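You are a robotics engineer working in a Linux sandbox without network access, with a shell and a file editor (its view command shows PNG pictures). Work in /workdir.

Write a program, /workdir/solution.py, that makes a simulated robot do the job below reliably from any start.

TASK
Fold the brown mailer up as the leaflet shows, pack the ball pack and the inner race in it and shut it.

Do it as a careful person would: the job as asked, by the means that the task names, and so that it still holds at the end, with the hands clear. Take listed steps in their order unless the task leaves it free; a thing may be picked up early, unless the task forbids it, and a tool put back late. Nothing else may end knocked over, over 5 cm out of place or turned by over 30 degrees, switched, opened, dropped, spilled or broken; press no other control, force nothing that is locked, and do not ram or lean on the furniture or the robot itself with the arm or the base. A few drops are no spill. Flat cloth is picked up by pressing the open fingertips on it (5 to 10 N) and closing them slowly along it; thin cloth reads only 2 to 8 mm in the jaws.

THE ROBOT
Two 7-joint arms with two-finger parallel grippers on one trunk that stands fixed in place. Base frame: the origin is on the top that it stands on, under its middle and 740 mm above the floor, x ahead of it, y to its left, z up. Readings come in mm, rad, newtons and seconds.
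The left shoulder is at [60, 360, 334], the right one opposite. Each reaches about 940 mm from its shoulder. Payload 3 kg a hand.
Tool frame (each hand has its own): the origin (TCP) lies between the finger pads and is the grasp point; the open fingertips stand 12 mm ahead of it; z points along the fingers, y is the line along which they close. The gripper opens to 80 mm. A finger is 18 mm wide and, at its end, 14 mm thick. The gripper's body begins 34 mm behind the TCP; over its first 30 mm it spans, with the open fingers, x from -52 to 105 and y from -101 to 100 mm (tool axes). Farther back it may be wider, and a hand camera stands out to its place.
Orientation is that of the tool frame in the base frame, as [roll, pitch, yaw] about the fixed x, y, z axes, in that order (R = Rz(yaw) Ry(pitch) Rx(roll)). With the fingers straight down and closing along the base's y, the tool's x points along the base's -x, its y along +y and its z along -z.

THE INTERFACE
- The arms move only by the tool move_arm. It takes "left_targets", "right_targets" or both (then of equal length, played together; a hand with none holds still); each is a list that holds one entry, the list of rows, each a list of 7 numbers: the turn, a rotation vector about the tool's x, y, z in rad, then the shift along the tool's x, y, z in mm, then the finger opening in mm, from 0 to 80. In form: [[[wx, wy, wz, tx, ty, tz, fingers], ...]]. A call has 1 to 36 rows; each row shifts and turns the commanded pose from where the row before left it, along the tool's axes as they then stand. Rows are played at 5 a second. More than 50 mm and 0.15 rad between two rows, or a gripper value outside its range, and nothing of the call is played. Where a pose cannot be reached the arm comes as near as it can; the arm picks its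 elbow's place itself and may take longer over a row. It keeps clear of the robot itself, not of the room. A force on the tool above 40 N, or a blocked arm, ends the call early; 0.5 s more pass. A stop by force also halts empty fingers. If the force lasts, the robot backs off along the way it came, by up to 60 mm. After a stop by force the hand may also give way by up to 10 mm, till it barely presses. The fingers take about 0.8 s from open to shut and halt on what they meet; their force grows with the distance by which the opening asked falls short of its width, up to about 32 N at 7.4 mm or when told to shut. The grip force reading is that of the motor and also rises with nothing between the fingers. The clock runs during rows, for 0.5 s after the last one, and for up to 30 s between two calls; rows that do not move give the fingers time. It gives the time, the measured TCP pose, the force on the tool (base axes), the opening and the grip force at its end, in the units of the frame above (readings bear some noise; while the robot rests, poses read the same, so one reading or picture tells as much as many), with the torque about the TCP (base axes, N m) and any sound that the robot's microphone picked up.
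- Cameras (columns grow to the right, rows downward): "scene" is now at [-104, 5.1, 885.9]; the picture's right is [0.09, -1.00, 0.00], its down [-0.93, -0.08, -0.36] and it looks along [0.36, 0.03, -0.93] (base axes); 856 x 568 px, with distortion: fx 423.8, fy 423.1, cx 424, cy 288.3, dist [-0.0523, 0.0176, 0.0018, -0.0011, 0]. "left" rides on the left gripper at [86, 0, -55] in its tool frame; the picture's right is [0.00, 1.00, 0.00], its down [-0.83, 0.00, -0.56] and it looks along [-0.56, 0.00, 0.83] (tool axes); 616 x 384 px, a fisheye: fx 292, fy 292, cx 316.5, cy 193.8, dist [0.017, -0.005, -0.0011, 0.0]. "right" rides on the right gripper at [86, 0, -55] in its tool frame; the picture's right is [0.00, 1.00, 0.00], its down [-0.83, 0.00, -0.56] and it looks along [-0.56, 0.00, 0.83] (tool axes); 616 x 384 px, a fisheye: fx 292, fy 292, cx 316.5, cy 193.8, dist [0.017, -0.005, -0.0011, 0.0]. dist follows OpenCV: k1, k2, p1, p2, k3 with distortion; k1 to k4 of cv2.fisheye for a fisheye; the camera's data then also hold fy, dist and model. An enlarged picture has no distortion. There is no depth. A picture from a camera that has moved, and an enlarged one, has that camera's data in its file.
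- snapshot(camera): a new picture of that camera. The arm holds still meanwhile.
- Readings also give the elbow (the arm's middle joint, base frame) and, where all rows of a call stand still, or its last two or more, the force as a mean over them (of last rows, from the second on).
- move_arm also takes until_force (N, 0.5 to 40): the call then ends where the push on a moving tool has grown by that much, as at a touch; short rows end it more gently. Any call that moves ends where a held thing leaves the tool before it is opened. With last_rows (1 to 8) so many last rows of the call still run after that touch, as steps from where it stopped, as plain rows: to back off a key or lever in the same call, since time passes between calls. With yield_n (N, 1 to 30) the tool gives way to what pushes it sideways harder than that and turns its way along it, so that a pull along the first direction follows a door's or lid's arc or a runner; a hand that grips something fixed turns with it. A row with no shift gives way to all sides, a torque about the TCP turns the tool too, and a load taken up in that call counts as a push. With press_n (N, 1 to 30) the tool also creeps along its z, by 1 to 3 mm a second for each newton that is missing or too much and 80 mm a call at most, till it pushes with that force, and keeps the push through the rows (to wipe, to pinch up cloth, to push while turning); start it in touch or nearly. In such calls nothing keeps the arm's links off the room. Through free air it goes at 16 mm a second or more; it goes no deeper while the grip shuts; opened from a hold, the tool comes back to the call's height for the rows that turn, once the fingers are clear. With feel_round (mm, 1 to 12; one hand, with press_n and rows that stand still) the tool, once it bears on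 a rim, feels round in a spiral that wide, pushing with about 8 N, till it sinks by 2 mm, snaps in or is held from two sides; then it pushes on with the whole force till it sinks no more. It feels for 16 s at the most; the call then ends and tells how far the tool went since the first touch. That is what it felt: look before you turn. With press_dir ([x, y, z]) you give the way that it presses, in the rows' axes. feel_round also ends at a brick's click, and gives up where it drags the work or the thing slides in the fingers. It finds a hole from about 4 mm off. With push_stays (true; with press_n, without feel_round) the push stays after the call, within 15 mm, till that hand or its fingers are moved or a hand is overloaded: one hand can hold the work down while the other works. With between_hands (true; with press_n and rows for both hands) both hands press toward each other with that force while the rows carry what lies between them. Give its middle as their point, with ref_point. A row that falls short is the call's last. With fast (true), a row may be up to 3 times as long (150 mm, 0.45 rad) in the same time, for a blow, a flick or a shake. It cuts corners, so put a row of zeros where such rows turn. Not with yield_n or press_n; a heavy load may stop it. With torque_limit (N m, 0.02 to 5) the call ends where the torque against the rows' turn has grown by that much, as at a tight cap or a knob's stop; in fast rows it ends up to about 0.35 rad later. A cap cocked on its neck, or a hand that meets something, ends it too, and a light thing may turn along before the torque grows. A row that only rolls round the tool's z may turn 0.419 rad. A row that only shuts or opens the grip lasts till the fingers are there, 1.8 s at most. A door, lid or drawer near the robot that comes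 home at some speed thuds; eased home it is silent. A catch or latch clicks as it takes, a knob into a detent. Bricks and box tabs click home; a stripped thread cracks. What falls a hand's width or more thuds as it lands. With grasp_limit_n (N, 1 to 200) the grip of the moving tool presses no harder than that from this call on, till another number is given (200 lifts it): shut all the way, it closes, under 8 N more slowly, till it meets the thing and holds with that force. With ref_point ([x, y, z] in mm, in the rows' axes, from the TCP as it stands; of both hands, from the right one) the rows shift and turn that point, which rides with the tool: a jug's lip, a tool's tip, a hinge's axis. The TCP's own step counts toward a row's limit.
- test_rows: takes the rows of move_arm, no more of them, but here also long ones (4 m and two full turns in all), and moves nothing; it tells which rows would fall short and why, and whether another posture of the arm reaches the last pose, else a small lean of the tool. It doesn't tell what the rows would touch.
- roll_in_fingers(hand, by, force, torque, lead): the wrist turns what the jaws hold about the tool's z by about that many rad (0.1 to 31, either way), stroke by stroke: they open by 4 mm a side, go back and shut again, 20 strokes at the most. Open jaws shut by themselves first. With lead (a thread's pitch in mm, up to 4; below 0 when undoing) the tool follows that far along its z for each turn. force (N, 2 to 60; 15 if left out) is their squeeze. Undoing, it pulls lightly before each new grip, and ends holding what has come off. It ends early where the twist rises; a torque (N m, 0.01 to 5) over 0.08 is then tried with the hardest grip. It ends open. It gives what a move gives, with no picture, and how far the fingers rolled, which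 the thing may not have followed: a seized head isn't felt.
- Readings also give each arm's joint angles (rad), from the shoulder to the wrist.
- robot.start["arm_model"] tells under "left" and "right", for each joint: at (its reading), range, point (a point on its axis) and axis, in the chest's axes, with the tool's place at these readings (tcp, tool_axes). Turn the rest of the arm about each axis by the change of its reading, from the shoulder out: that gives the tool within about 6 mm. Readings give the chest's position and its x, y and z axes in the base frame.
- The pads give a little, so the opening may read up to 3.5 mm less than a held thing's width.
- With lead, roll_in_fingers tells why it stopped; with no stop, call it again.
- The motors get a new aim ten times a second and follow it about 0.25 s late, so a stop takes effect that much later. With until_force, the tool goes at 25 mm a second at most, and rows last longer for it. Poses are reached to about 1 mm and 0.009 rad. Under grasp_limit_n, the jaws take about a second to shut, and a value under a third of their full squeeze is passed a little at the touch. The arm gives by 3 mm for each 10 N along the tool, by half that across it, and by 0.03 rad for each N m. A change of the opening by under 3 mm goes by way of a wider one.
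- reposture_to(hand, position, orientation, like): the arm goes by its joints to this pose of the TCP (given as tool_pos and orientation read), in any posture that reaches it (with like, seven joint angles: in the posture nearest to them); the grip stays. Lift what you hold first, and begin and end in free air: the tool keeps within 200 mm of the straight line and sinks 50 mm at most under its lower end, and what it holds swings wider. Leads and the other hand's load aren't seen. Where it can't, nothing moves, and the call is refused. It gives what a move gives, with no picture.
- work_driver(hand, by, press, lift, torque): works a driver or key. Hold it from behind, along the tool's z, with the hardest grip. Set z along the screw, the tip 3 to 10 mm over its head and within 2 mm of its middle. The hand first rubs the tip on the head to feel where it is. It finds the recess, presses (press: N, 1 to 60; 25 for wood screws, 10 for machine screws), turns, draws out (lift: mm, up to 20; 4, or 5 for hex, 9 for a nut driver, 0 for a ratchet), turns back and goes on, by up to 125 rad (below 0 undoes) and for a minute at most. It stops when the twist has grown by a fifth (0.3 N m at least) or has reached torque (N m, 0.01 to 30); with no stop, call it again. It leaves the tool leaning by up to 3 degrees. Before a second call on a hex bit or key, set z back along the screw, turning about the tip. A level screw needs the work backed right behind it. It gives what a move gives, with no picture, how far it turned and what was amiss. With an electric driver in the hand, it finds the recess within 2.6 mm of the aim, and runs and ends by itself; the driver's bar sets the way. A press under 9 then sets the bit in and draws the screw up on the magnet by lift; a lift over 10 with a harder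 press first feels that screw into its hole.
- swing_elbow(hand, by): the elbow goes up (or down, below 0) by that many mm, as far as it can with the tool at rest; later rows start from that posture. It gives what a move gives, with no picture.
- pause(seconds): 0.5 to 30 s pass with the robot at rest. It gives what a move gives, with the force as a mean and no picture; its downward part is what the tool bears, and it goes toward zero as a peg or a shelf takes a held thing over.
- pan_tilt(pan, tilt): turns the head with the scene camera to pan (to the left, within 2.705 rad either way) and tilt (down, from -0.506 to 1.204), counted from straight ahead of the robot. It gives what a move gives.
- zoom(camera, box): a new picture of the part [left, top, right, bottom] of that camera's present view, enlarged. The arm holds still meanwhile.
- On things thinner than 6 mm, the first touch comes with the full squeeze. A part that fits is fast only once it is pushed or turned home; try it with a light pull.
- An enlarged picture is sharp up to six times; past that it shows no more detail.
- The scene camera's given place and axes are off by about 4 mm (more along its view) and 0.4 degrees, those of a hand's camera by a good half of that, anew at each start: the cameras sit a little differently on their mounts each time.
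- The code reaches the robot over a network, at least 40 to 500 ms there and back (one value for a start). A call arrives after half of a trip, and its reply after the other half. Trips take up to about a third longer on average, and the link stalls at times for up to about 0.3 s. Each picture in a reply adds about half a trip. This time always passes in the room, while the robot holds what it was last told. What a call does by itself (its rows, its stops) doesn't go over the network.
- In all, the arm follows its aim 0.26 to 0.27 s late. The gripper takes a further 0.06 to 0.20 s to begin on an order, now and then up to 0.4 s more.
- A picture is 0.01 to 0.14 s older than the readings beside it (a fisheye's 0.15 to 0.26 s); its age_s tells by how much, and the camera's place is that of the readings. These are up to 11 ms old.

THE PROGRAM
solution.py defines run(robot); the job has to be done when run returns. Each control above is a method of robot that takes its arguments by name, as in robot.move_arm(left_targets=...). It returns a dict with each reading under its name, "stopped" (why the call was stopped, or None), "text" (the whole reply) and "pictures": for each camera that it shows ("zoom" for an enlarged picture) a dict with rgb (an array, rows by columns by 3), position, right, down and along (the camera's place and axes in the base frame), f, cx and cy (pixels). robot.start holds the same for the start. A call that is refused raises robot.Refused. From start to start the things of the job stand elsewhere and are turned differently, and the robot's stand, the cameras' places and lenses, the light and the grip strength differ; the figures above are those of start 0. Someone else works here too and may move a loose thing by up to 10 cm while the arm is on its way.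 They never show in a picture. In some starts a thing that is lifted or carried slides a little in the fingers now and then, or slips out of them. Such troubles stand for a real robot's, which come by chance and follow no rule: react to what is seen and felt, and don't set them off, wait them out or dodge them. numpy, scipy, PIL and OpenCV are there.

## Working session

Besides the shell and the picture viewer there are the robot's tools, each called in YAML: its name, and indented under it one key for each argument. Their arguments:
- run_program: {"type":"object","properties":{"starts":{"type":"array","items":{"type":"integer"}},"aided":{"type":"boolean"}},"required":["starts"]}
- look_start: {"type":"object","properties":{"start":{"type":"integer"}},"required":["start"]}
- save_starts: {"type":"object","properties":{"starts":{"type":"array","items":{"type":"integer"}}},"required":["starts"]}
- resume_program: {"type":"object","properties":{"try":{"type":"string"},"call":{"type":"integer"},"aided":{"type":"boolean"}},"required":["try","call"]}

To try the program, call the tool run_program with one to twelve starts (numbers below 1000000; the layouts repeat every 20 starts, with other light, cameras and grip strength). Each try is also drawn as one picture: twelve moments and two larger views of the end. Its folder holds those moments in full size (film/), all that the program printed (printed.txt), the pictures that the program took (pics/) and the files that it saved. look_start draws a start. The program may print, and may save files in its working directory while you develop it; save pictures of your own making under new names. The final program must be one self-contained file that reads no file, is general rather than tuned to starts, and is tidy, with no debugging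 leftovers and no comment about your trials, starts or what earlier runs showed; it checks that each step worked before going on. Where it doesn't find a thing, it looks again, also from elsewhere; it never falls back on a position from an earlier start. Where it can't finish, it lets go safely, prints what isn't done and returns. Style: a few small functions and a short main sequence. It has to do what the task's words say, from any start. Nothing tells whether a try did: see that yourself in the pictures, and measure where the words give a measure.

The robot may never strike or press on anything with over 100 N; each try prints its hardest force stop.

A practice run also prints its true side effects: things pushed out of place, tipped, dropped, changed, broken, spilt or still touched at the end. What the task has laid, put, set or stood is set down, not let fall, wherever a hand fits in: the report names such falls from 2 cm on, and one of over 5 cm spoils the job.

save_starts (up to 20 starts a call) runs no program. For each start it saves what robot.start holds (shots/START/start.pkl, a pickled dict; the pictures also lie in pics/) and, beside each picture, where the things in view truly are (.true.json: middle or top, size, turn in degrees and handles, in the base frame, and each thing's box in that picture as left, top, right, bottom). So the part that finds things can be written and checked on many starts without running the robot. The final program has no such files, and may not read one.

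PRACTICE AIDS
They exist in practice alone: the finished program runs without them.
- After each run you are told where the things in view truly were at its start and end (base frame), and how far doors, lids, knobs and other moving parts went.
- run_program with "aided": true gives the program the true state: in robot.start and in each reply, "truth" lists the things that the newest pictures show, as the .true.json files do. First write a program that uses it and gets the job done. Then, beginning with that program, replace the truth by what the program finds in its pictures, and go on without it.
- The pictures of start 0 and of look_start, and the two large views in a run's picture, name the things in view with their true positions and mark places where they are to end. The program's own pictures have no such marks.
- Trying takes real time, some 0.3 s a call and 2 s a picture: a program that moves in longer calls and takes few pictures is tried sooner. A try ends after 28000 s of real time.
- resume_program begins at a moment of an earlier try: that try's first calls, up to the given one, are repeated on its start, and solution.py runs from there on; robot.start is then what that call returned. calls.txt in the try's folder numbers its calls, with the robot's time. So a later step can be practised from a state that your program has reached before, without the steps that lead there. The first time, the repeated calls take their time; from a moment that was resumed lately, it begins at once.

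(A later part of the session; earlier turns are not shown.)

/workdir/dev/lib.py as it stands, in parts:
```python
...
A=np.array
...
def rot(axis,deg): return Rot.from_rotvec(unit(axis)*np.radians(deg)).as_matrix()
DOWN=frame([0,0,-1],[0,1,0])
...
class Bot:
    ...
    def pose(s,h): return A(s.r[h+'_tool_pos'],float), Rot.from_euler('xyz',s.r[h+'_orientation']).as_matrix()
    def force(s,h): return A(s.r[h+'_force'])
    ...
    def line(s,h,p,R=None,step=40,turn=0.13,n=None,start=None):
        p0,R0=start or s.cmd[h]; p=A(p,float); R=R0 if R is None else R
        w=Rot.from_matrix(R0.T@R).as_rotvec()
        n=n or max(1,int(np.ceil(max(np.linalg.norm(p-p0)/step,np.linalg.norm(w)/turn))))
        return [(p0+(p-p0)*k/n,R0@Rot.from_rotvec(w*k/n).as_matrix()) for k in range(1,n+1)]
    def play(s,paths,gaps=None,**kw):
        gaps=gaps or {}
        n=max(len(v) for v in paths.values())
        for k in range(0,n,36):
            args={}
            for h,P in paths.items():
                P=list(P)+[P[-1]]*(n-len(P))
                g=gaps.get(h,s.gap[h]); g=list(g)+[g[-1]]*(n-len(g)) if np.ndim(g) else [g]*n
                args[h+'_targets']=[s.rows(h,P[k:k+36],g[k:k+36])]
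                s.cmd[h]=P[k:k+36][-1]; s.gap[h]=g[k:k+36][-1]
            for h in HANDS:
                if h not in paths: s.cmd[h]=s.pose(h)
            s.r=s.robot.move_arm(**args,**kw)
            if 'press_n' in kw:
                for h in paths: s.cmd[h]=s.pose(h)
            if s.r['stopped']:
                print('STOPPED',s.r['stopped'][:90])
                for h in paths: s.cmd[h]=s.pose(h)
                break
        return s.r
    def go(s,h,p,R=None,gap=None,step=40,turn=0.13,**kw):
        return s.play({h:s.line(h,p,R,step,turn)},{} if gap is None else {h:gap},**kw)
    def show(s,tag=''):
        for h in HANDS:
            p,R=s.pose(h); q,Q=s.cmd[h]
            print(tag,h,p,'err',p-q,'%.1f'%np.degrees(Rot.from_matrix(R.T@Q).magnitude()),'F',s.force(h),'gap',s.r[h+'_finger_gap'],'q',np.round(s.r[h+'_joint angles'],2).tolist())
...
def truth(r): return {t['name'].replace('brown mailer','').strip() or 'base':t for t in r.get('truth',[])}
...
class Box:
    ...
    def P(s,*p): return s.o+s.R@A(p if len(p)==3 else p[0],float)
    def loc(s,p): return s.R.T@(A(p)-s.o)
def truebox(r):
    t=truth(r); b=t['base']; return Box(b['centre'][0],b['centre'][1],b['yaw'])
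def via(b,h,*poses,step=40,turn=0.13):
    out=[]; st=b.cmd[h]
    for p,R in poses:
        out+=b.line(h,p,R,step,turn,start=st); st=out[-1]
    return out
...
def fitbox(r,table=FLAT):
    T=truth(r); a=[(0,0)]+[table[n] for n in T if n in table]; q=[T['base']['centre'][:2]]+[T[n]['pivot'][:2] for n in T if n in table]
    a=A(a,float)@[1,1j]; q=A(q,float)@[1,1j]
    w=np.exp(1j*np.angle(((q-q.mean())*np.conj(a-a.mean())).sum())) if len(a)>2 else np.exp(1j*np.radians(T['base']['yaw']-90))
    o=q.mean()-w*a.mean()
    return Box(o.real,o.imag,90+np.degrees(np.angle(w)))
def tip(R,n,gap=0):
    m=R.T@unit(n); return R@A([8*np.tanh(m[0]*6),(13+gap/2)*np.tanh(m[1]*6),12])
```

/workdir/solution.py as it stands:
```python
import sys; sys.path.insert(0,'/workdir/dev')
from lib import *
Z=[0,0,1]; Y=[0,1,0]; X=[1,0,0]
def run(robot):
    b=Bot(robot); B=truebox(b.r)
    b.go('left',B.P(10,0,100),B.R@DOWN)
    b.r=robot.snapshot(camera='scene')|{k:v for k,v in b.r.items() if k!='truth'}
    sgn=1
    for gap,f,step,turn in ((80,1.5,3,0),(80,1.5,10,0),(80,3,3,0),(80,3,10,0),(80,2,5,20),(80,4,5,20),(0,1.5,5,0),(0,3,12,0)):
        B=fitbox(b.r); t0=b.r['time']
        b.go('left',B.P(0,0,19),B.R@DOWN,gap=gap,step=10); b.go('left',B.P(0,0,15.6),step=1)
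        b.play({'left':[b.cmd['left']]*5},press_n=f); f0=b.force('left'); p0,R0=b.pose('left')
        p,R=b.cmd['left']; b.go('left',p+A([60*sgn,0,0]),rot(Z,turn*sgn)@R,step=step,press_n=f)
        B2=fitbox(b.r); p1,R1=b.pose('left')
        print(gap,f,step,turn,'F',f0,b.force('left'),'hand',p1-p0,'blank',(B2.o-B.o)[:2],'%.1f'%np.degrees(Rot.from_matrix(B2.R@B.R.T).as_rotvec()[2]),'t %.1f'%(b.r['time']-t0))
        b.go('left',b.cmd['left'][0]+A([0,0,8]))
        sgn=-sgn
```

```bash
cd /workdir; cat runs/016_start14/solution.py; head -c 1500 shots/0/pics/000_scene.true.json
```

```text
import sys; sys.path.insert(0,'/workdir/dev')
from lib import *
Z=[0,0,1]; Y=[0,1,0]; X=[1,0,0]
def hold(b,B,x,y,RL,f=15):
    b.go('left',B.P(x,y,14),step=0.7,until_force=3)
    b.play({'left':[b.cmd['left']]*6},press_n=f,push_stays=True,press_dir=(b.cmd['left'][1].T@A([0,0,-1.])).tolist())
def run(robot):
    b=Bot(robot); B=Box(282.8,30.4,103)
    def rep(tag):
        b.r=robot.pause(seconds=0.8); T=truth(b.r)
        print(tag,B.loc(b.pose('right')[0]),B.R.T@b.force('right'),'fw',T['front wall']['now'],'ear',T.get('left front ear',{}).get('now'),T['base']['centre'],T['base']['yaw'])
    RL=B.R@rot(Y,-12)@DOWN
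    def at(a,r=54):
        t=np.radians(a); pitch=np.interp(a,[30,90,150],[85,60,25]); R=B.R@rot(Z,-40)@rot(Y,pitch)@DOWN
        C=B.P(56.5+r*np.cos(t)+1.5*np.sin(t),-72,1.5+r*np.sin(t)-1.5*np.cos(t))
        return C-tip(R,B.R@A([-np.sin(t)-0.2*np.cos(t),0,np.cos(t)])),R
    b.play({'left':via(b,'left',(B.P(-5,60,100),RL),(B.P(-5,60,20),RL)),'right':via(b,'right',(B.P(170,-110,120),at(0)[1]),(B.P(160,-110,-14),at(0)[1]))},{'left':0,'right':0})
    b.show()
    hold(b,B,-5,60,RL,20)
    b.go('right',at(0)[0]+A([2,0,-5]),step=8); rep('under')
    robot.snapshot(camera='right')
    last=0
    for a in (5,10,20,30,45,60):
        b.play({'right':[at(k) for k in np.linspace(last,a,4)[1:]]}); rep(a); last=a
    for a in (45,30,20,30,60,90,70,50,30,60,90,120,100,80,60,90,120,150,130,110,90,70):
        b.play({'right':[at(k) for k in np.linspace(last,a,2+abs(a-last)//6)[1:]]}); rep(a); last=a
    b.r=robot.pause(seconds=8); rep('later')
    robot.snapshot(camera='right')
{"time_s": 0.0, "things": [{"name": "brown mailer", "centre": [230.0, -18.0, 2.0], "size": [186.0, 113.0, 3.0], "yaw": 71.0, "tilt": 0, "foot_top_z": [0.0, 3.0], "box": [397, 253, 493, 329]}, {"name": "ball pack", "centre": [259.0, 381.0, 10.0], "size": [54.0, 38.0, 19.0], "yaw": 33.0, "tilt": 0, "foot_top_z": [0.0, 19.0], "box": [258, 248, 284, 277]}, {"name": "brown mailer inside", "top": [226.0, -16.0, 3.0], "size": [142.0, 86.0], "yaw": 71.0}, {"name": "inner race", "centre": [225.0, -296.0, 10.0], "size": [45.0, 45.0, 20.0], "yaw": 119.0, "tilt": 0, "foot_top_z": [0.0, 20.0], "box": [561, 292, 583, 312]}, {"name": "brown mailer front wall", "centre": [314.0, -46.0, 2.0], "moves": "turns", "axis": [-0.32, -0.95, 0.0], "pivot": [284.0, -36.0, 2.0], "now": 0.0, "shut_open": [90.0, 0.0], "box": [419, 231, 503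, 283]}, {"name": "brown mailer right front ear", "centre": [350.0, 63.0, 2.0], "handles": [[352.0, 83.0, 2.0]], "moves": "turns", "axis": [0.95, -0.32, 0.0], "pivot": [344.0, 39.0, 2.0], "now": -0.0, "shut_open": [90.0, 0.0], "box": [399, 228, 429, 253]}, {"name": "brown mailer left front ear", "centre": [276.0, -155.0, 2.0], "handles": [[266.0, -172.0, 2.0]], "moves": "turns", "axis": [-0.95, 0.32, 0.0], "pivot": [286.0, -132.0, 2.0], "now": -0.0, "shut_open": [90.0, 0.0], "box": [492, 260, 521, 291]}, {"name": "brown mailer right inner wall", "centre": [293.0, 169.0, 2.0], "handles": [[301.0, 192.0, 2.0]], "moves": "turns", "axis": [0.95, -0.32, 0.0], "pivot": [283.0,
```

```bash
cd /workdir; cat > solution.py <<'E'
import sys,os; sys.path.insert(0,'/workdir/dev')
from lib import *
Z=[0,0,1]; Y=[0,1,0]; X=[1,0,0]
def hold(b,B,x,y,RL,f=15):
    b.go('left',B.P(x,y,14),step=0.7,until_force=3)
    b.play({'left':[b.cmd['left']]*6},press_n=f,push_stays=True,press_dir=(b.cmd['left'][1].T@A([0,0,-1.])).tolist())
def over(robot):
    b=Bot(robot); B=Box(282.8,30.4,103)
    def rep(tag,t=0.6):
        b.r=robot.pause(seconds=t); T=truth(b.r)
        print(tag,B.loc(b.pose('right')[0]),B.R.T@b.force('right'),'fw',T['front wall']['now'],'ear',T.get('left front ear',{}).get('now'),T['base']['centre'],T['base']['yaw'])
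    RL=B.R@rot(Y,-20)@DOWN
    def at(a,r=54):
        t=np.radians(a); pitch=np.interp(a,[30,90,150],[85,60,25]); R=B.R@rot(Z,np.interp(a,[60,130],[-40,0]))@rot(Y,pitch)@DOWN
        C=B.P(56.5+r*np.cos(t)+1.5*np.sin(t),np.interp(a,[30,100],[-72,-40]),1.5+r*np.sin(t)-1.5*np.cos(t))
        return C-tip(R,B.R@A([-np.sin(t)-0.2*np.cos(t),0,np.cos(t)])),R
    b.play({'left':via(b,'left',(B.P(-22,40,100),RL),(B.P(-22,40,20),RL)),'right':via(b,'right',(B.P(170,-110,120),at(0)[1]),(B.P(160,-110,-14),at(0)[1]))},{'left':0,'right':0})
    hold(b,B,-22,40,RL,24)
    b.go('right',at(0)[0]+A([2,0,-5]),step=8)
    robot.snapshot(camera='right')
    last=0
    def to(a):
        nonlocal last
        b.play({'right':[at(k) for k in np.linspace(last,a,2+abs(a-last)//5)[1:]]}); rep(a); last=a
    for a in (60,130,140,150,160,165,170,175,180,70,150,180): to(a)
    robot.snapshot(camera='right')
    rep('hold',15); to(70)
def drag(robot):
    b=Bot(robot); B=truebox(b.r)
    b.go('left',B.P(10,0,100),B.R@DOWN)
    b.r=robot.snapshot(camera='scene')|{k:v for k,v in b.r.items() if k!='truth'}
    sgn=1
    for gap,f,step,tilt in ((80,7,5,0),(80,12,5,0),(80,18,5,0),(80,12,15,0),(80,6,5,25),(80,6,5,25),(80,12,5,25),(80,12,15,25)):
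        B=fitbox(b.r); t0=b.r['time']; R=B.R@rot(Y,tilt)@DOWN; z=3-tip(R,[0,0,-1])[2]
        b.go('left',B.P(0,0,z+6),R,gap=gap,step=10); b.go('left',B.P(0,0,z-3),step=0.7,until_force=2)
        d=(R.T@A([0,0,-1.])).tolist()
        b.play({'left':[b.cmd['left']]*5},press_n=f,press_dir=d); f0=b.force('left'); p0,R0=b.pose('left')
        p,R=b.cmd['left']; b.go('left',p+A([60*sgn,0,0]),R,step=step,press_n=f,press_dir=d)
        B2=fitbox(b.r); p1,R1=b.pose('left')
        print(gap,f,step,tilt,'F',f0,b.force('left'),'hand',p1-p0,'blank',(B2.o-B.o)[:2],'%.1f'%np.degrees(Rot.from_matrix(B2.R@B.R.T).as_rotvec()[2]),'t %.1f'%(b.r['time']-t0))
        b.go('left',b.cmd['left'][0]+A([0,0,8]))
        sgn=-sgn
def push(robot):
    b=Bot(robot); B=truebox(b.r); R=B.R@DOWN
    S={'left':1,'right':-1}
    b.play({h:via(b,h,(B.P(-75,s*185,80),R),(B.P(-75,s*185,18),R)) for h,s in S.items()},{'left':0,'right':0})
    b.play({h:b.line(h,B.P(-75,s*185,14),step=2) for h,s in S.items()}); b.show()
    dz={h:b.pose(h)[0][2]-b.cmd[h][0][2] for h in S}
    for k in range(1,8):
        b.play({h:b.line(h,B.P(-75+22*k,s*185,13.6-dz[h]),step=6) for h,s in S.items()})
        print(k,[(B.loc(b.pose(h)[0]),b.force(h)) for h in S],B.loc(fitbox(b.r).o))
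        dz={h:b.pose(h)[0][2]-b.cmd[h][0][2] for h in S}
def run(robot):
    {14:over,10:drag,30:push}[int(os.getcwd().split('start')[-1])](robot)
E
```

```text
(no output)
```

run_program:
  starts: [14,10,30]
  aided: true

```text
start 14: the program crashed; ended at 41 s after 26 calls; force stops 3, the hardest at 60 N; side effects: parcel is still touched; parcel front is still touched; picture: runs/018_start14/film.png
truly, at the start (base frame, mm): brown mailer middle [283.0, 30.0, 2.0], turned 103.0 degrees; ball pack middle [303.0, 345.0, 10.0], turned -136.0 degrees; brown mailer inside top [279.0, 30.0, 3.0], turned 103.0 degrees; inner race middle [331.0, -247.0, 10.0], turned -95.0 degrees; brown mailer right front ear middle [342.0, 162.0, 2.0], turned to -0.0 degrees (shut 90.0, open 0.0); brown mailer left front ear middle [394.0, -61.0, 2.0], turned to -0.0 degrees (shut 90.0, open 0.0); brown mailer right inner wall middle [238.0, 222.0, 2.0], turned to 0.0 degrees (shut 90.0, open 0.0)
truly, at the end (base frame, mm): brown mailer middle [269.0, 25.0, 2.0], turned 98.0 degrees; ball pack middle [303.0, 345.0, 10.0], turned -136.0 degrees; inner race middle [331.0, -247.0, 10.0], turned -95.0 degrees; brown mailer front wall middle [297.0, 29.0, 18.0], turned to 149.9 degrees (shut 90.0, open 0.0); brown mailer left front ear middle [322.0, -77.0, 32.0], turned to -43.7 degrees (shut 90.0, open 0.0); brown mailer back wall middle [180.0, 12.0, 2.0], turned to 0.0 degrees (shut 90.0, open 0.0); brown mailer right front ear middle [291.0, 137.0, 32.0], turned to -43.7 degrees (shut 90.0, open 0.0); brown mailer right outer wall middle [250.0, 150.0, 2.0], turned to 0.4 degrees (shut 90.0, open 0.0); brown mailer left outer wall middle [287.0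, -100.0, 2.0], turned to 0.2 degrees (shut 90.0, open 0.0); brown mailer right back ear middle [165.0, 126.0, 2.0], turned to 0.9 degrees (shut 90.0, open 0.0); brown mailer right wall top middle [245.0, 185.0, 2.0], turned to -0.1 degrees (shut 90.0, open 0.0); brown mailer left wall top middle [292.0, -135.0, 2.0], turned to -0.2 degrees (shut 90.0, open 0.0); brown mailer left back ear middle [198.0, -102.0, 2.0], turned to 0.3 degrees (shut 90.0, open 0.0); brown mailer right inner wall middle [240.0, 220.0, 2.0], turned to -0.1 degrees (shut 90.0, open 0.0); brown mailer lid middle [94.0, 0.0, 2.0], turned to -0.0 degrees (shut 90.0, open 0.0); brown mailer left inner wall middle [297.0, -170.0, 2.0], turned to -0.1 degrees (shut 90.0, open 0.0)
truly, parts that move: brown mailer right front ear turns from 90 (shut) to 0 (open) degrees: -0 at the start, -51.2 to -0 on the way, -43.7 at the end; brown mailer left front ear turns from 90 (shut) to 0 (open) degrees: -0 at the start, -51.2 to -0 on the way, -43.7 at the end; brown mailer right inner wall turns from 90 (shut) to 0 (open) degrees: 0 at the start, -0.1 to 0 on the way, -0.1 at the end; brown mailer back wall turns from 90 (shut) to 0 (open) degrees: -0 at the start, -0 to 0.1 on the way, 0 at the end; brown mailer right outer wall turns from 90 (shut) to 0 (open) degrees: -0 at the start, -0 to 0.7 on the way, 0.4 at the end; brown mailer right back ear turns from 90 (shut) to 0 (open) degrees: 0 at the start, 0 to 0.9 on the way, 0.9 at the end; brown mailer front wall turns from 90 (shut) to 0 (open) degrees: 0 at the start, 0 to 153 on the way, 149.9 at the end; brown mailer right wall top turns from 90 (shut) to 0 (open) degrees: 0 at the start, -0.1 to 0 on the way, -0.1 at the end
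STOPPED stopped in row 7 (left hand): the force on the tool changed by as much as was asked; the c
60 [105.  -59.1  44. ] [ 2.1 -2.9 -1.6] fw 60.1 ear -0.0 [283.0, 31.0, 2.0] 104.0
130 [ 35.8 -38.6  51.5] [2.6 1.6 0.3] fw 126.7 ear -0.0 [281.0, 28.0, 2.0] 102.0
140 [ 26.2 -39.6  48.5] [4.5 0.1 0.8] fw 136.3 ear -3.3 [281.0, 28.0, 2.0] 102.0
150 [ 16.7 -39.1  45.8] [ 9.1 -1.4  3.2] fw 142.5 ear -16.3 [278.0, 27.0, 2.0] 100.0
STOPPED stopped in row 2 (left hand): the force on the tool passed its limit at 60 N (the readings
160 [ 16.6 -38.2  48.3] [ 1.2 -0.5  2.1] fw 137.1 ear -6.8 [273.0, 26.0, 2.0] 99.0
165 [  8.7 -38.5  39.5] [ 8.1  1.2 20.7] fw 147.7 ear -29.4 [272.0, 25.0, 2.0] 99.0
170 [  7.6 -38.4  37.4] [ 7.6  2.2 25.9] fw 150.3 ear -40.8 [271.0, 25.0, 2.0] 99.0
175 [  6.2 -38.4  35. ] [ 5.  -0.5 33.3] fw 153.0 ear -51.2 [271.0, 25.0, 2.0] 99.0
STOPPED stopped in row 2 (right hand): the force on the tool passed its limit at 46 N (the reading
180 [  6.7 -38.2  36.9] [ 2.8 -1.8  6.3] fw 150.3 ear -43.9 [270.0, 26.0, 2.0] 99.0
STOPPED stopped in row 4 (left hand): the force on the tool passed its limit at 40 N (the readings
70 [  5.9 -39.1  37. ] [ 0.2 -2.1  6. ] fw 149.9 ear -43.7 [269.0, 25.0, 2.0] 98.0
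Traceback (most recent call last):
  File "solution.py", line 54, in run
    {14:over,10:drag,30:push}[int(os.getcwd().split('start')[-1])](robot)
    ~~~~~~~~~~~~~~~~~~~~~~~~~~~~~~~~~~~~~~~~~~~~~~~~~~~~~~~~~~~~~~^^^^^^^
  File "solution.py", line 25, in over
    for a in (60,130,140,150,160,165,170,175,180,70,150,180): to(a)
                                                              ~~^^^
  File "solution.py", line 24, in to
    b.play({'right':[at(k) for k in np.linspace(last,a,2+abs(a-last)//5)[1:]]}); rep(a); last=a
    ~~~~~~^^^^^^^^^^^^^^^^^^^^^^^^^^^^^^^^^^^^^^^^^^^^^^^^^^^^^^^^^^^^^^^^^^^^^
  File "/workdir/dev/lib.py", line 46, in play
    s.r=s.robot.move_arm(**args,**kw)
        ~~~~~~~~~~~~~~~~^^^^^^^^^^^^^
Refused: row 1 steps farther than a row can; nothing moved

start 10: the program ran to its end; ended at 72 s after 42 calls; force stops 7, the hardest at 40 N; side effects: none; picture: runs/018_start10/film.png
truly, at the start (base frame, mm): brown mailer middle [232.0, 9.0, 2.0], turned 88.0 degrees; ball pack middle [139.0, 246.0, 10.0], turned -54.0 degrees; brown mailer inside top [228.0, 9.0, 3.0], turned 88.0 degrees; inner race middle [69.0, -221.0, 10.0], turned -97.0 degrees; brown mailer right front ear middle [323.0, 121.0, 2.0], turned to -0.0 degrees (shut 90.0, open 0.0); brown mailer left front ear middle [316.0, -108.0, 2.0], turned to -0.0 degrees (shut 90.0, open 0.0); brown mailer right inner wall middle [237.0, 206.0, 2.0], turned to 0.0 degrees (shut 90.0, open 0.0); brown mailer right wall top middle [236.0, 171.0, 2.0], turned to 0.0 degrees (shut 90.0, open 0.0); brown mailer right outer wall middle [235.0, 135.0, 2.0], turned to -0.0 degrees (shut 90.0, open 0.0); brown mailer front wall middle [320.0, 6.0, 2.0], turned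 to 0.0 degrees (shut 90.0, open 0.0)
truly, at the end (base frame, mm): brown mailer middle [219.0, 0.0, 2.0], turned 89.0 degrees; ball pack middle [139.0, 246.0, 10.0], turned -54.0 degrees; inner race middle [69.0, -221.0, 10.0], turned -97.0 degrees; brown mailer back wall middle [130.0, 2.0, 2.0], turned to 0.0 degrees (shut 90.0, open 0.0); brown mailer front wall middle [307.0, -2.0, 2.0], turned to 0.1 degrees (shut 90.0, open 0.0); brown mailer right outer wall middle [222.0, 126.0, 2.0], turned to 0.1 degrees (shut 90.0, open 0.0); brown mailer left outer wall middle [216.0, -126.0, 2.0], turned to 0.0 degrees (shut 90.0, open 0.0); brown mailer right back ear middle [134.0, 117.0, 2.0], turned to 0.0 degrees (shut 90.0, open 0.0); brown mailer left back ear middle [128.0, -113.0, 2.0], turned to 0.0 degrees (shut 90.0, open 0.0); brown mailer right front ear middle [309.0, 113.0, 2.0], turned to 0.0 degrees (shut 90.0, open 0.0); brown mailer left front ear middle [304.0, -117.0, 2.0], turned to 0.0 degrees (shut 90.0, open 0.0); brown mailer right wall top middle [223.0, 162.0, 2.0], turned to 0.0 degrees (shut 90.0, open 0.0); brown mailer left wall top middle [215.0, -162.0, 2.0], turned to 0.0 degrees (shut 90.0, open 0.0); brown mailer lid middle [42.0, 4.0, 2.0], turned to -0.0 degrees (shut 90.0, open 0.0); brown mailer right inner wall middle [223.0, 197.0, 2.0], turned to 0.0 degrees (shut 90.0, open 0.0); brown mailer left inner wall middle [214.0, -197.0, 2.0], turned to 0.0 degrees (shut 90.0, open 0.0)
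truly, parts that move: brown mailer right front ear turns from 90 (shut) to 0 (open) degrees: -0 at the start, -0 to -0 on the way, 0 at the end; brown mailer left front ear turns from 90 (shut) to 0 (open) degrees: -0 at the start, -0 to -0 on the way, 0 at the end; brown mailer right inner wall turns from 90 (shut) to 0 (open) degrees: 0 at the start, 0 to 0 on the way, 0 at the end; brown mailer right wall top turns from 90 (shut) to 0 (open) degrees: 0 at the start, 0 to 0 on the way, 0 at the end; brown mailer right outer wall turns from 90 (shut) to 0 (open) degrees: -0 at the start, -0 to 0.2 on the way, 0.1 at the end; brown mailer front wall turns from 90 (shut) to 0 (open) degrees: 0 at the start, 0 to 0.1 on the way, 0.1 at the end; brown mailer back wall turns from 90 (shut) to 0 (open) degrees: -0 at the start, -0 to -0 on the way, 0 at the end; brown mailer left outer wall turns from 90 (shut) to 0 (open) degrees: -0 at the start, -0 to 0.1 on the way, 0 at the end
STOPPED stopped in row 11 (left hand): the force on the tool changed by as much as was asked; the 
STOPPED stopped in row 2 (left hand): the force on the tool passed its limit at 40 N (the readings
80 7 5 0 F [-0.7  0.9  6.3] [ 0.6 -1.7 -0.1] hand [ 1.6 -0.2  0.4] blank [ 0.9 -0.1] 0.1 t 8.5
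STOPPED stopped in row 10 (left hand): the force on the tool changed by as much as was asked; the 
STOPPED stopped in row 7 (left hand): the force on the tool passed its limit at 40 N (the readings
80 12 5 0 F [-0.6  3.1 10.1] [-0.9  0.9  3.9] hand [-20.4  -0.8   0.2] blank [-11.9  -1.6] 0.1 t 7.5
STOPPED stopped in row 10 (left hand): the force on the tool changed by as much as was asked; the 
STOPPED stopped in row 3 (left hand): the force on the tool passed its limit at 40 N (the readings
80 18 5 0 F [-3.2  4.7 18.7] [-0.1  0.4  0.4] hand [ 2.4 -0.4  0.2] blank [ 2.1 -0.2] 0.1 t 6.6
STOPPED stopped in row 10 (left hand): the force on the tool changed by as much as was asked; the 
STOPPED stopped in row 2 (left hand): the force on the tool passed its limit at 40 N (the readings
80 12 15 0 F [-0.9  2.1  9.2] [0.2 0.1 0.3] hand [-4.5 -0.8  0.1] blank [-4.  -0.9] -0.0 t 6.6
STOPPED stopped in row 10 (left hand): the force on the tool changed by as much as was asked; the 
80 6 5 25 F [0.2 1.  5.8] [-1.   0.6  3.5] hand [59.5  0.6  0.3] blank [27.1 -1.2] 0.1 t 9.3
STOPPED stopped in row 8 (left hand): the force on the tool changed by as much as was asked; the c
80 6 5 25 F [-1.1  1.4  6.9] [1.7 1.3 4.4] hand [-59.1  -0.3  -0.1] blank [-27.1  -3. ] -0.0 t 9.0
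STOPPED stopped in row 8 (left hand): the force on the tool changed by as much as was asked; the c
STOPPED stopped in row 2 (left hand): the force on the tool passed its limit at 40 N (the readings
STOPPED stopped in row 4 (left hand): the force on the tool passed its limit at 40 N (the readings
80 12 5 25 F [-0.2  0.1 -0.6] [ 1.  -0.3  1.6] hand [ 8.5 -0.4 -0.4] blank [ 6.  -0.3] -0.1 t 6.7
STOPPED stopped in row 10 (left hand): the force on the tool changed by as much as was asked; the 
STOPPED stopped in row 3 (left hand): the force on the tool passed its limit at 40 N (the readings
80 12 15 25 F [ 0.2  1.9 10.2] [0.  0.2 0.8] hand [-10.9  -2.2   0.2] blank [-5.9 -1.4] 0.0 t 6.7

start 30: the program ran to its end; ended at 22 s after 9 calls; force stops 2, the hardest at 40 N; side effects: parcel right inner is still touched; parcel left inner is still touched; parcel leaflet is still touched; picture: runs/018_start30/film.png
truly, at the start (base frame, mm): brown mailer middle [232.0, 9.0, 2.0], turned 88.0 degrees; ball pack middle [139.0, 246.0, 10.0], turned -54.0 degrees; brown mailer inside top [228.0, 9.0, 3.0], turned 88.0 degrees; inner race middle [69.0, -221.0, 10.0], turned -97.0 degrees; brown mailer left front ear middle [316.0, -108.0, 2.0], turned to -0.0 degrees (shut 90.0, open 0.0); brown mailer front wall middle [320.0, 7.0, 2.0], turned to 0.0 degrees (shut 90.0, open 0.0); brown mailer left inner wall middle [226.0, -188.0, 2.0], turned to 0.0 degrees (shut 90.0, open 0.0); brown mailer left wall top middle [227.0, -153.0, 2.0], turned to 0.0 degrees (shut 90.0, open 0.0); brown mailer right front ear middle [323.0, 122.0, 2.0], turned to -0.0 degrees (shut 90.0, open 0.0); brown mailer left outer wall middle [228.0, -117.0, 2.0], turned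 to -0.0 degrees (shut 90.0, open 0.0)
truly, at the end (base frame, mm): brown mailer middle [270.0, 7.0, 2.0], turned 83.0 degrees; ball pack middle [139.0, 246.0, 10.0], turned -54.0 degrees; brown mailer inside top [266.0, 8.0, 3.0], turned 83.0 degrees; inner race middle [69.0, -221.0, 10.0], turned -97.0 degrees; brown mailer left inner wall middle [244.0, -188.0, 2.0], turned to 0.3 degrees (shut 90.0, open 0.0); brown mailer left wall top middle [249.0, -153.0, 2.0], turned to -0.3 degrees (shut 90.0, open 0.0); brown mailer right outer wall middle [286.0, 132.0, 2.0], turned to -0.0 degrees (shut 90.0, open 0.0); brown mailer left outer wall middle [254.0, -118.0, 2.0], turned to 0.0 degrees (shut 90.0, open 0.0); brown mailer left front ear middle [342.0, -118.0, 2.0], turned to 0.0 degrees (shut 90.0, open 0.0); brown mailer right front ear middle [372.0, 110.0, 2.0], turned to 0.0 degrees (shut 90.0, open 0.0); brown mailer right back ear middle [198.0, 133.0, 2.0], turned to 0.0 degrees (shut 90.0, open 0.0); brown mailer left back ear middle [168.0, -95.0, 2.0], turned to 0.0 degrees (shut 90.0, open 0.0); brown mailer front wall middle [358.0, -4.0, 2.0], turned to 0.0 degrees (shut 90.0, open 0.0); brown mailer right lid wing middle [108.0, 135.0, 2.0], turned to 0.0 degrees (shut 90.0, open 0.0); brown mailer back wall middle [181.0, 19.0, 2.0], turned to -0.0 degrees (shut 90.0, open 0.0); brown mailer left lid wing middle [81.0, -75.0, 2.0], turned to 0.0 degrees (shut 90.0, open 0.0)
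truly, parts that move: brown mailer left front ear turns from 90 (shut) to 0 (open) degrees: -0 at the start, -0 to -0 on the way, 0 at the end; brown mailer front wall turns from 90 (shut) to 0 (open) degrees: 0 at the start, 0 to 0 on the way, 0 at the end; brown mailer left inner wall turns from 90 (shut) to 0 (open) degrees: 0 at the start, 0 to 0.5 on the way, 0.3 at the end; brown mailer left wall top turns from 90 (shut) to 0 (open) degrees: 0 at the start, -0.5 to 0 on the way, -0.3 at the end; brown mailer right front ear turns from 90 (shut) to 0 (open) degrees: -0 at the start, -0 to -0 on the way, 0 at the end; brown mailer left outer wall turns from 90 (shut) to 0 (open) degrees: -0 at the start, -0 to -0 on the way, 0 at the end; brown mailer right inner wall turns from 90 (shut) to 0 (open) degrees: 0 at the start, 0 to 0.3 on the way, 0.3 at the end; brown mailer right wall top turns from 90 (shut) to 0 (open) degrees: 0 at the start, -0.4 to 0 on the way, -0.2 at the end
 left [301.6 218.7 127.5] err [138.1  22.2 113.5] 0.9 F [ 0.4  0.  -0.6] gap 0.0 q [-0.26, -0.54, 1.09, 3.03, 0.94, 0.6, -0.11]
 right [ 243.6 -176.   123.2] err [ 93.   -2.7 109.2] 0.4 F [-0.4 -0.3  0.1] gap 0.0 q [-0.2, -1.42, 1.55, 3.03, 1.53, 1.42, -0.06]
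STOPPED stopped in row 20 (right hand): the arm was blocked (upper arm on something outside); the 
1 [(array([ 82.1, 210.4,  23. ]), array([ 0.4, -0.4, -0.1])), (array([  36.6, -182.1,   15.9]), array([ 0. ,  0.4, -0.8]))] [ 0.5 -0.4  0. ]
2 [(array([-30.2, 185.1,  15.3]), array([4.4, 0.2, 7. ])), (array([ -30.9, -185.8,   15.2]), array([1.1, 0.4, 7.2]))] [-27.1  -1.5   0. ]
STOPPED stopped in row 4 (right hand): the force on the tool passed its limit at 40 N (the reading
3 [(array([-21.6, 184.1,  15.3]), array([-0.4, -0.2,  1.8])), (array([ -20.2, -184.4,   15.4]), array([ 0.7, -0.3,  0.1]))] [-18.1  -0.2   0. ]
STOPPED stopped in row 3 (left hand): the force on the tool passed its limit at 40 N (the readings
4 [(array([-13.1, 185.2,  15.4]), array([0.1, 0.5, 0.7])), (array([ -12.8, -185.5,   15.6]), array([ 0.9, -0.2,  0. ]))] [-12.8   0.2   0. ]
5 [(array([ 34.5, 183.6,  15.3]), array([-3.3,  0.2,  9.6])), (array([  35.7, -184.6,   15.3]), array([-2.7, -0.9,  7.2]))] [16.3 -0.1  0. ]
6 [(array([ 56.4, 183.4,  15. ]), array([-5.4, -0.2, 12.7])), (array([  57.4, -185. ,   15.2]), array([-4.7,  0.6, 13.7]))] [37.9 -0.5  0. ]
STOPPED stopped in row 1 (right hand): the arm was blocked (upper arm on something outside); the c
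7 [(array([ 56.6, 183.5,  15.1]), array([ 0.5, -0.7,  2. ])), (array([  56.8, -184.6,   15.3]), array([0.2, 0.5, 1.1]))] [37.8 -0.3  0. ]
```

```bash
cd /workdir
for r in 009 010 012 013; do echo == $r; sed -n '3,40p' runs/${r}_start10/solution.py | cut -c1-200 | tail -14; tail -12 runs/${r}_start10/printed.txt | cut -c1-150; done
```

```text
== 009
def run(robot):
    b=Bot(robot); b.gap['left']=0; B=Box(231.6,9,88.3); Z=[0,0,1]
    b.go('left',B.P(-25,20,25),B.R@DOWN)
    b.go('left',B.P(-25,20,10),step=2,until_force=4); b.go('left',b.cmd['left'][0]-A([0,0,2])); b.show()
    R=B.R@rot(Z,180)@DOWN
    b.play({'right':via(b,'right',([480,-150,200],rot(Z,90)@DOWN),(B.P(136,-40,80),R),(B.P(136,-40,22),R))},{'right':0})
    b.go('right',B.P(136,-40,8),step=2,until_force=3); b.show()
    z0=b.pose('right')[0][2]
    b.go('right',B.P(136,-40,z0+0.7))
    b.go('right',B.P(125,-40,z0+0.7),step=1,until_force=3); b.show(); print(B.loc(b.pose('right')[0]))
    x0=B.loc(b.pose('right')[0])[0]-0.6
    for a in (3,6,10,15,20,25):
        t=np.radians(a); b.go('right',B.P(x0-66*(1-np.cos(t)),-40,z0+0.7+66*np.sin(t)),step=2)
        print(a,b.force('right'),b.force('left'),angles(b.r))
STOPPED stopped in row 7 (right hand): the force on the tool changed by as much as was asked; the commanded pose now lies on the row's line, as far al
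 left [207.5  29.3  15.4] err [-0.1 -0.1  2. ] 0.0 F [0.  0.1 2.1] gap 0.0 q [0.96, 0.35, 0.06, 2.75, -0.56, 0.04, 1.55]
 right [365.4 -34.2  12.4] err [0. 0. 0.] 0.0 F [-0.1 -1.3  1.4] gap 0.0 q [0.54, 0.46, 0.19, 2.5, -0.44, 0.2, -1.97]
 left [207.6  29.3  15.4] err [ 0.  -0.1  2. ] 0.0 F [-0.5 -0.4  1.3] gap 0.0 q [0.96, 0.35, 0.06, 2.75, -0.56, 0.04, 1.55]
 right [356.8 -35.4  12.5] err [ 1.4 -0.7 -0.6] 0.1 F [ 0.  -0.7 -0.4] gap 0.0 q [0.56, 0.45, 0.18, 2.52, -0.45, 0.19, -1.95]
[126.5 -40.7  12.5]
3 [ 0.3 -0.1 -0.1] [-0.3 -0.1  0.4] fw=0 bw=-0 lfe=0 row=0 rbe=0 rwt=-0 rfe=0 low=0 lbe=0 l=0 rlw=0 lwt=-0 | base [228.0, 9.0, 2.0] yaw 88.0 tilt 0
6 [-1.1 -0.3 -0.5] [-0.5  0.   0. ] fw=0 bw=-0 lfe=0 row=0 rbe=0 rwt=-0 rfe=0 low=0 lbe=0 l=0 rlw=0 lwt=-0 | base [228.0, 9.0, 2.0] yaw 88.0 tilt 0
10 [-0.6 -0.3  0. ] [-0.5  1.2 -0.1] fw=0 bw=-0 lfe=0 row=0 rbe=0 rwt=-0 rfe=0 low=0 lbe=0 l=0 rlw=0 lwt=-0 | base [228.0, 9.0, 2.0] yaw 88.0 tilt 0
15 [-0.4  0.9  0.2] [0.2 0.7 0.8] fw=0 bw=0 lfe=0 row=0 rbe=0 rwt=-0 rfe=0 low=0 lbe=0 l=0 lwt=-0 rlw=0 | base [228.0, 9.0, 2.0] yaw 88.0 tilt 0
20 [0.  0.  0.5] [0.1 1.  0.1] fw=0 bw=0 lfe=0 row=0 rbe=0 rwt=-0 rfe=0 low=0 lbe=0 l=-0 rlw=0 lwt=-0 | base [228.0, 9.0, 2.0] yaw 88.0 tilt 0
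25 [-0.8 -0.4  0.4] [-0.4  0.7  0.5] fw=0 bw=0 lfe=0 row=0 rbe=0 rwt=-0 rfe=0 low=0 lbe=0 l=-0 rlw=0 lwt=-0 | base [228.0, 9.0, 2.0] yaw 88.0 tilt 0
== 010
    b=Bot(robot); b.gap['left']=0; B=Box(231.6,9,88.3); Z=[0,0,1]
    b.go('left',B.P(-25,20,25),B.R@DOWN)
    b.go('left',B.P(-25,20,10),step=2,until_force=4)
    r=b.play({'left':[b.cmd['left']]*6},press_n=15,push_stays=True); b.show(); print(r['text'].split('\n')[-3:])
    R=B.R@rot(Z,180)@DOWN
    b.play({'right':via(b,'right',([480,-150,200],rot(Z,90)@DOWN),(B.P(136,-40,80),R),(B.P(136,-40,22),R))},{'right':0})
    b.go('right',B.P(136,-40,8),step=2,until_force=3); b.show()
    z0=b.pose('right')[0][2]
    b.go('right',B.P(136,-40,z0+0.9))
    b.go('right',B.P(125,-40,z0+0.9),step=1,until_force=3); b.show(); print(B.loc(b.pose('right')[0]))
    x0=B.loc(b.pose('right')[0])[0]-0.8
    for a in (0,3,6,10,15,20,25):
        t=np.radians(a); b.go('right',B.P(x0-66*(1-np.cos(t)),-40,z0+0.9+66*np.sin(t)),step=2)
        print(a,B.loc(b.pose('right')[0]),b.force('right'),b.force('left'),angles(b.r)[:12],truth(b.r)['base']['centre'])
 left [207.4  29.   15.4] err [0.1 0.2 0. ] 0.2 F [-0.7  0.9  1.1] gap 0.0 q [0.96, 0.35, 0.06, 2.75, -0.56, 0.04, 1.55]
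 right [365.7 -34.4  12.5] err [0. 0. 0.] 0.0 F [-0.1  0.5  0.6] gap 0.0 q [0.55, 0.46, 0.19, 2.5, -0.44, 0.2, -1.97]
 left [207.2  28.9  15.4] err [-0.1  0.1  0. ] 0.2 F [-0.1  0.5  0.7] gap 0.0 q [0.97, 0.35, 0.05, 2.75, -0.56, 0.04, 1.55]
 right [354.9 -34.5  13.4] err [-0.5  0.2  0. ] 0.1 F [ 0.6 -0.4  0.6] gap 0.0 q [0.57, 0.45, 0.18, 2.53, -0.44, 0.18, -1.94]
[124.5 -39.8  13.4]
0 [123.6 -39.7  13.4] [ 0.4 -0.6 -0.2] [0.  0.4 1.4] fw=-0 bw=0 l [225.0, 9.0, 2.0]
3 [123.3 -40.1  16.6] [ 0.2 -1.2  1.1] [-0.8 -0.5  0.9] fw=1 bw=-0 l [225.0, 9.0, 2.0]
6 [123.4 -39.8  20.4] [-1.   0.  -0.5] [-0.1 -0.1  1. ] fw=1 bw=-0 l [225.0, 9.0, 2.0]
10 [122.9 -39.2  24. ] [ 0.3  0.5 -0.4] [ 0.1 -0.1  0.5] fw=1 bw=-0 l [225.0, 9.0, 2.0]
15 [122.1 -39.5  30. ] [ 0.3 -0.7 -0.5] [-0.1  0.3  1.6] fw=1 bw=0 lf [225.0, 9.0, 2.0]
20 [119.6 -39.   35.1] [ 0.2 -0.3 -0.1] [-0.2 -0.6  0.3] fw=1 bw=0 lf [225.0, 9.0, 2.0]
25 [118. -39.  41.] [ 0.7 -0.1  0.4] [-0.2  0.7  0.4] fw=1 bw=0 lf [225.0, 9.0, 2.0]
== 012
    d=(R.T@B.R@A([-1,0,0.])).tolist()
    b.play({'right':[b.cmd['right']]*3},press_n=3,press_dir=d); rep('press')
    x0,_,z0=B.loc(b.pose('right')[0])
    last=0
    for a in (5,10,20,30,45):
        p=b.cmd['right'][0]; t=np.radians(np.linspace(last,a,6)); last=a
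        P=[(p+B.R@A([66*(np.cos(k)-np.cos(t[0])),0,66*(np.sin(k)-np.sin(t[0]))]),R) for k in t[1:]]
        b.play({'right':P},press_n=3,press_dir=d); rep(a)
    p=B.loc(b.cmd['right'][0])
    for x in (90,66):
        b.go('right',B.P(x,-28,p[2]),step=4); rep('in')
        b.go('right',B.P(135,-28,p[2]-15),step=8); rep('out')
        b.r=robot.pause(seconds=5); rep('wait')
    robot.snapshot(camera='scene')
press [132.1 -27.8  13.7] cmd [132.1 -27.8  13.7] [-0.3  0.1 -0.4] [ 0.5  5.4 19.4] fw=-0 bw=0 l [232.0, 9.0, 2.0]
5 [127.  -27.9  18.9] cmd [127.  -27.9  18.9] [0.8 0.7 0.2] [ 1.   4.1 18.2] fw=-0 bw=0 l [232.0, 9.0, 2.0]
10 [121.  -27.8  24.8] cmd [121.  -27.8  24.8] [1.  0.4 0.3] [ 0.5  3.6 19.1] fw=-0 bw=0 l [231.0, 9.0, 2.0]
20 [113.2 -27.4  35.9] cmd [113.2 -27.4  35.9] [-0.3 -0.5  0.2] [ 0.4  4.4 18.4] fw=-0 bw=0 l [231.0, 9.0, 2.0]
30 [103.5 -28.2  45.9] cmd [103.5 -28.2  45.9] [ 0.  -0.5  1.2] [ 1.9  3.3 18.8] fw=-0 bw=0 l [231.0, 9.0, 2.0]
45 [ 87.8 -28.   59.5] cmd [ 87.8 -28.   59.5] [-0.1  0.9 -0.8] [ 0.7  4.2 18.5] bw=0 fw=-0 l [231.0, 9.0, 2.0]
in [ 90.  -27.6  60.4] cmd [ 90.  -28.   59.5] [-0.3  0.4 -0.5] [ 0.9  4.6 19.5] bw=0 fw=-0 l [231.0, 9.0, 2.0]
out [136.2 -27.2  44.8] cmd [135.  -28.   44.5] [-0.2  0.6 -0.5] [ 0.  4. 19.] bw=0 fw=-0 l [231.0, 9.0, 2.0]
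wait [136.  -27.   44.9] cmd [135.  -28.   44.5] [-0.2  0.4 -0.4] [ 1.2  3.5 18.5] bw=0 fw=-0 l [231.0, 9.0, 2.0]
in [ 66.3 -28.1  59.9] cmd [ 66.  -28.   59.5] [-0.3 -0.3  0. ] [ 1.   4.3 19. ] bw=0 fw=-0 l [231.0, 9.0, 2.0]
out [136.1 -27.3  45.3] cmd [135.  -28.   44.5] [-0.3  0.2 -0.4] [ 1.3  3.9 17.9] bw=0 fw=-0 l [231.0, 8.0, 2.0]
wait [136.  -27.3  45.3] cmd [135.  -28.   44.5] [-0.3 -0.6  0.2] [ 1.2  2.8 19.4] bw=0 fw=-0 l [231.0, 8.0, 2.0]
== 013
    def rep(tag): print(tag,B.loc(b.pose('right')[0]),b.force('right'),'fw',truth(b.r)['front wall']['now'],truth(b.r)['base']['centre'])
    R=B.R@rot(Z,180)@DOWN
    d=(R.T@B.R@A([-1,0,0.])).tolist()
    b.play({'right':[b.cmd['right']]*8},press_n=3,press_dir=d); rep('press')
    last=0
    for a in (10,20,30,45):
        p=b.cmd['right'][0]; t=np.radians(np.linspace(last,a,6)); last=a
        P=[(p+B.R@A([66*(np.cos(k)-np.cos(t[0])),0,66*(np.sin(k)-np.sin(t[0]))]),R) for k in t[1:]]
        b.play({'right':P},press_n=3,press_dir=d); rep(a)
    p=B.loc(b.cmd['right'][0])
    for x in (90,66):
        b.go('right',B.P(x,-28,p[2]),step=4); rep('in')
        b.go('right',B.P(135,-28,p[2]-15),step=8); rep('out')
        b.r=robot.pause(seconds=3); rep('wait')
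press [130.2 -27.9  13.7] [ 4.3 -0.2  0.4] fw 0.0 [231.0, 9.0, 2.0]
10 [125.1 -28.   25.1] [1.  0.4 0.5] fw 0.0 [231.0, 9.0, 2.0]
20 [117.3 -28.3  36.1] [-0.8 -0.1 -0.5] fw 0.0 [231.0, 9.0, 2.0]
30 [107.7 -28.4  46.2] [-0.6 -0.5  1. ] fw 0.0 [231.0, 9.0, 2.0]
45 [ 92.3 -27.9  60.3] [0.4 0.3 0.3] fw 0.0 [231.0, 9.0, 2.0]
in [ 90.2 -28.   60.2] [-0.6  0.3  0. ] fw 0.0 [231.0, 9.0, 2.0]
out [135.4 -26.8  44.9] [1.  0.3 0.1] fw 0.0 [231.0, 9.0, 2.0]
wait [135.4 -26.7  45. ] [ 1.1  1.  -1.1] fw 0.0 [231.0, 9.0, 2.0]
in [ 65.3 -28.4  58.5] [-0.2  0.6 -0.6] fw 0.0 [231.0, 9.0, 2.0]
out [135.4 -27.3  43.8] [0.8 0.3 0.3] fw 0.0 [231.0, 9.0, 2.0]
wait [135.7 -27.4  43.9] [0.  0.5 0.1] fw 0.0 [231.0, 8.0, 2.0]
```

```bash
cd /workdir; python3 - <<'E'
s=open('dev/lib.py').read()
s=s.replace("print('STOPPED',s.r['stopped'][:90])","if 'as much as was asked' not in s.r['stopped']: print('STOPPED',s.r['stopped'][:90])")
open('dev/lib.py','w').write(s)
E
cat > solution.py <<'E'
import sys,os; sys.path.insert(0,'/workdir/dev')
from lib import *
Z=[0,0,1]; Y=[0,1,0]; X=[1,0,0]
def hold(b,B,x,y,RL,f=15):
    b.go('left',B.P(x,y,14),step=0.7,until_force=3)
    b.play({'left':[b.cmd['left']]*6},press_n=f,push_stays=True,press_dir=(b.cmd['left'][1].T@A([0,0,-1.])).tolist())
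def over(robot):
    b=Bot(robot); B=Box(282.8,30.4,103)
    def rep(tag,t=0.6):
        b.r=robot.pause(seconds=t); T=truth(b.r)
        print(tag,B.R.T@b.force('right'),'fw',T['front wall']['now'],'ear',T.get('left front ear',{}).get('now'),T['base']['centre'],T['base']['yaw'])
    RL=B.R@rot(Y,-12)@DOWN
    def at(a,r=54):
        t=np.radians(a); pitch=np.interp(a,[30,90,150],[85,60,25]); R=B.R@rot(Z,-40)@rot(Y,pitch)@DOWN
        C=B.P(56.5+r*np.cos(t)+1.5*np.sin(t),-72,1.5+r*np.sin(t)-1.5*np.cos(t))
        return C-tip(R,B.R@A([-np.sin(t)-0.2*np.cos(t),0,np.cos(t)])),R
    b.play({'left':via(b,'left',(B.P(-5,60,100),RL),(B.P(-5,60,20),RL)),'right':via(b,'right',(B.P(170,-110,120),at(0)[1]),(B.P(160,-110,-14),at(0)[1]))},{'left':0,'right':0})
    hold(b,B,-5,60,RL,24)
    b.go('right',at(0)[0]+A([2,0,-5]),step=8)
    robot.snapshot(camera='right')
    last=0
    def to(a,t=0.6):
        nonlocal last
        b.play({'right':[at(k) for k in np.linspace(last,a,2+abs(a-last)//6)[1:]]}); rep(a,t); last=a
    to(60); to(120); to(55); to(120); to(55); to(120); to(55); to(120,3); rep('h',10); rep('h',15); to(55); rep('w',10)
    R=at(55)[1]; V=B.R@rot(Y,20)@DOWN
    b.play({'right':via(b,'right',(B.P(130,-72,100),R),(B.P(55,-72,100),V),(B.P(55,-72,55),V))})
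    for x in (90,105):
        b.go('right',B.P(x,-72,55 if x<100 else 45),step=8); rep('rev'); b.go('right',B.P(55,-72,55),step=8); rep('back')
def slot(robot):
    b=Bot(robot); B=truebox(b.r); h='left'
    def RR(B): return B.R@rot(X,-40)@rot(Z,90)@DOWN
    R=RR(B); print(R[:,0],R[:,2])
    off=R@A([-9,0,12])
    b.play({h:via(b,h,(B.P(0,-80,100)-off,R),(B.P(0,-78,12)-off,R))},{h:45.5}); b.show()
    b.r=robot.snapshot(camera='left')|{k:v for k,v in b.r.items() if k!='truth'}; B=fitbox(b.r)
    b.go(h,B.P(0,-78,-2)-off,step=0.8,until_force=2)
    d=(R.T@A([0,0,-1.])).tolist()
    b.play({h:[b.cmd[h]]*3},press_n=3,press_dir=d)
    def rep(tag):
        B2=fitbox(b.r); p,R=b.pose(h); print(tag,B2.loc(p+R@A([-9,0,12])),b.force(h),B2.o[:2],truth(b.r)['base']['yaw'])
    rep('touch')
    for k in range(4):
        b.go(h,b.cmd[h][0]+B.R@A([0,-5,0]),step=2,press_n=3,press_dir=d); rep(k)
    robot.snapshot(camera='left')
    b.go(h,b.cmd[h][0]+A([60,0,0]),step=6,press_n=3,press_dir=d); rep('x')
    b.go(h,b.cmd[h][0]+A([0,-30,0]),step=6,press_n=3,press_dir=d); rep('y')
    b.go(h,b.cmd[h][0],rot(Z,20)@R,turn=0.03,press_n=3,press_dir=d); rep('rot')
    robot.snapshot(camera='left')
def run(robot):
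    {14:over,10:slot}[int(os.getcwd().split('start')[-1])](robot)
E
```

```text
(no output)
```

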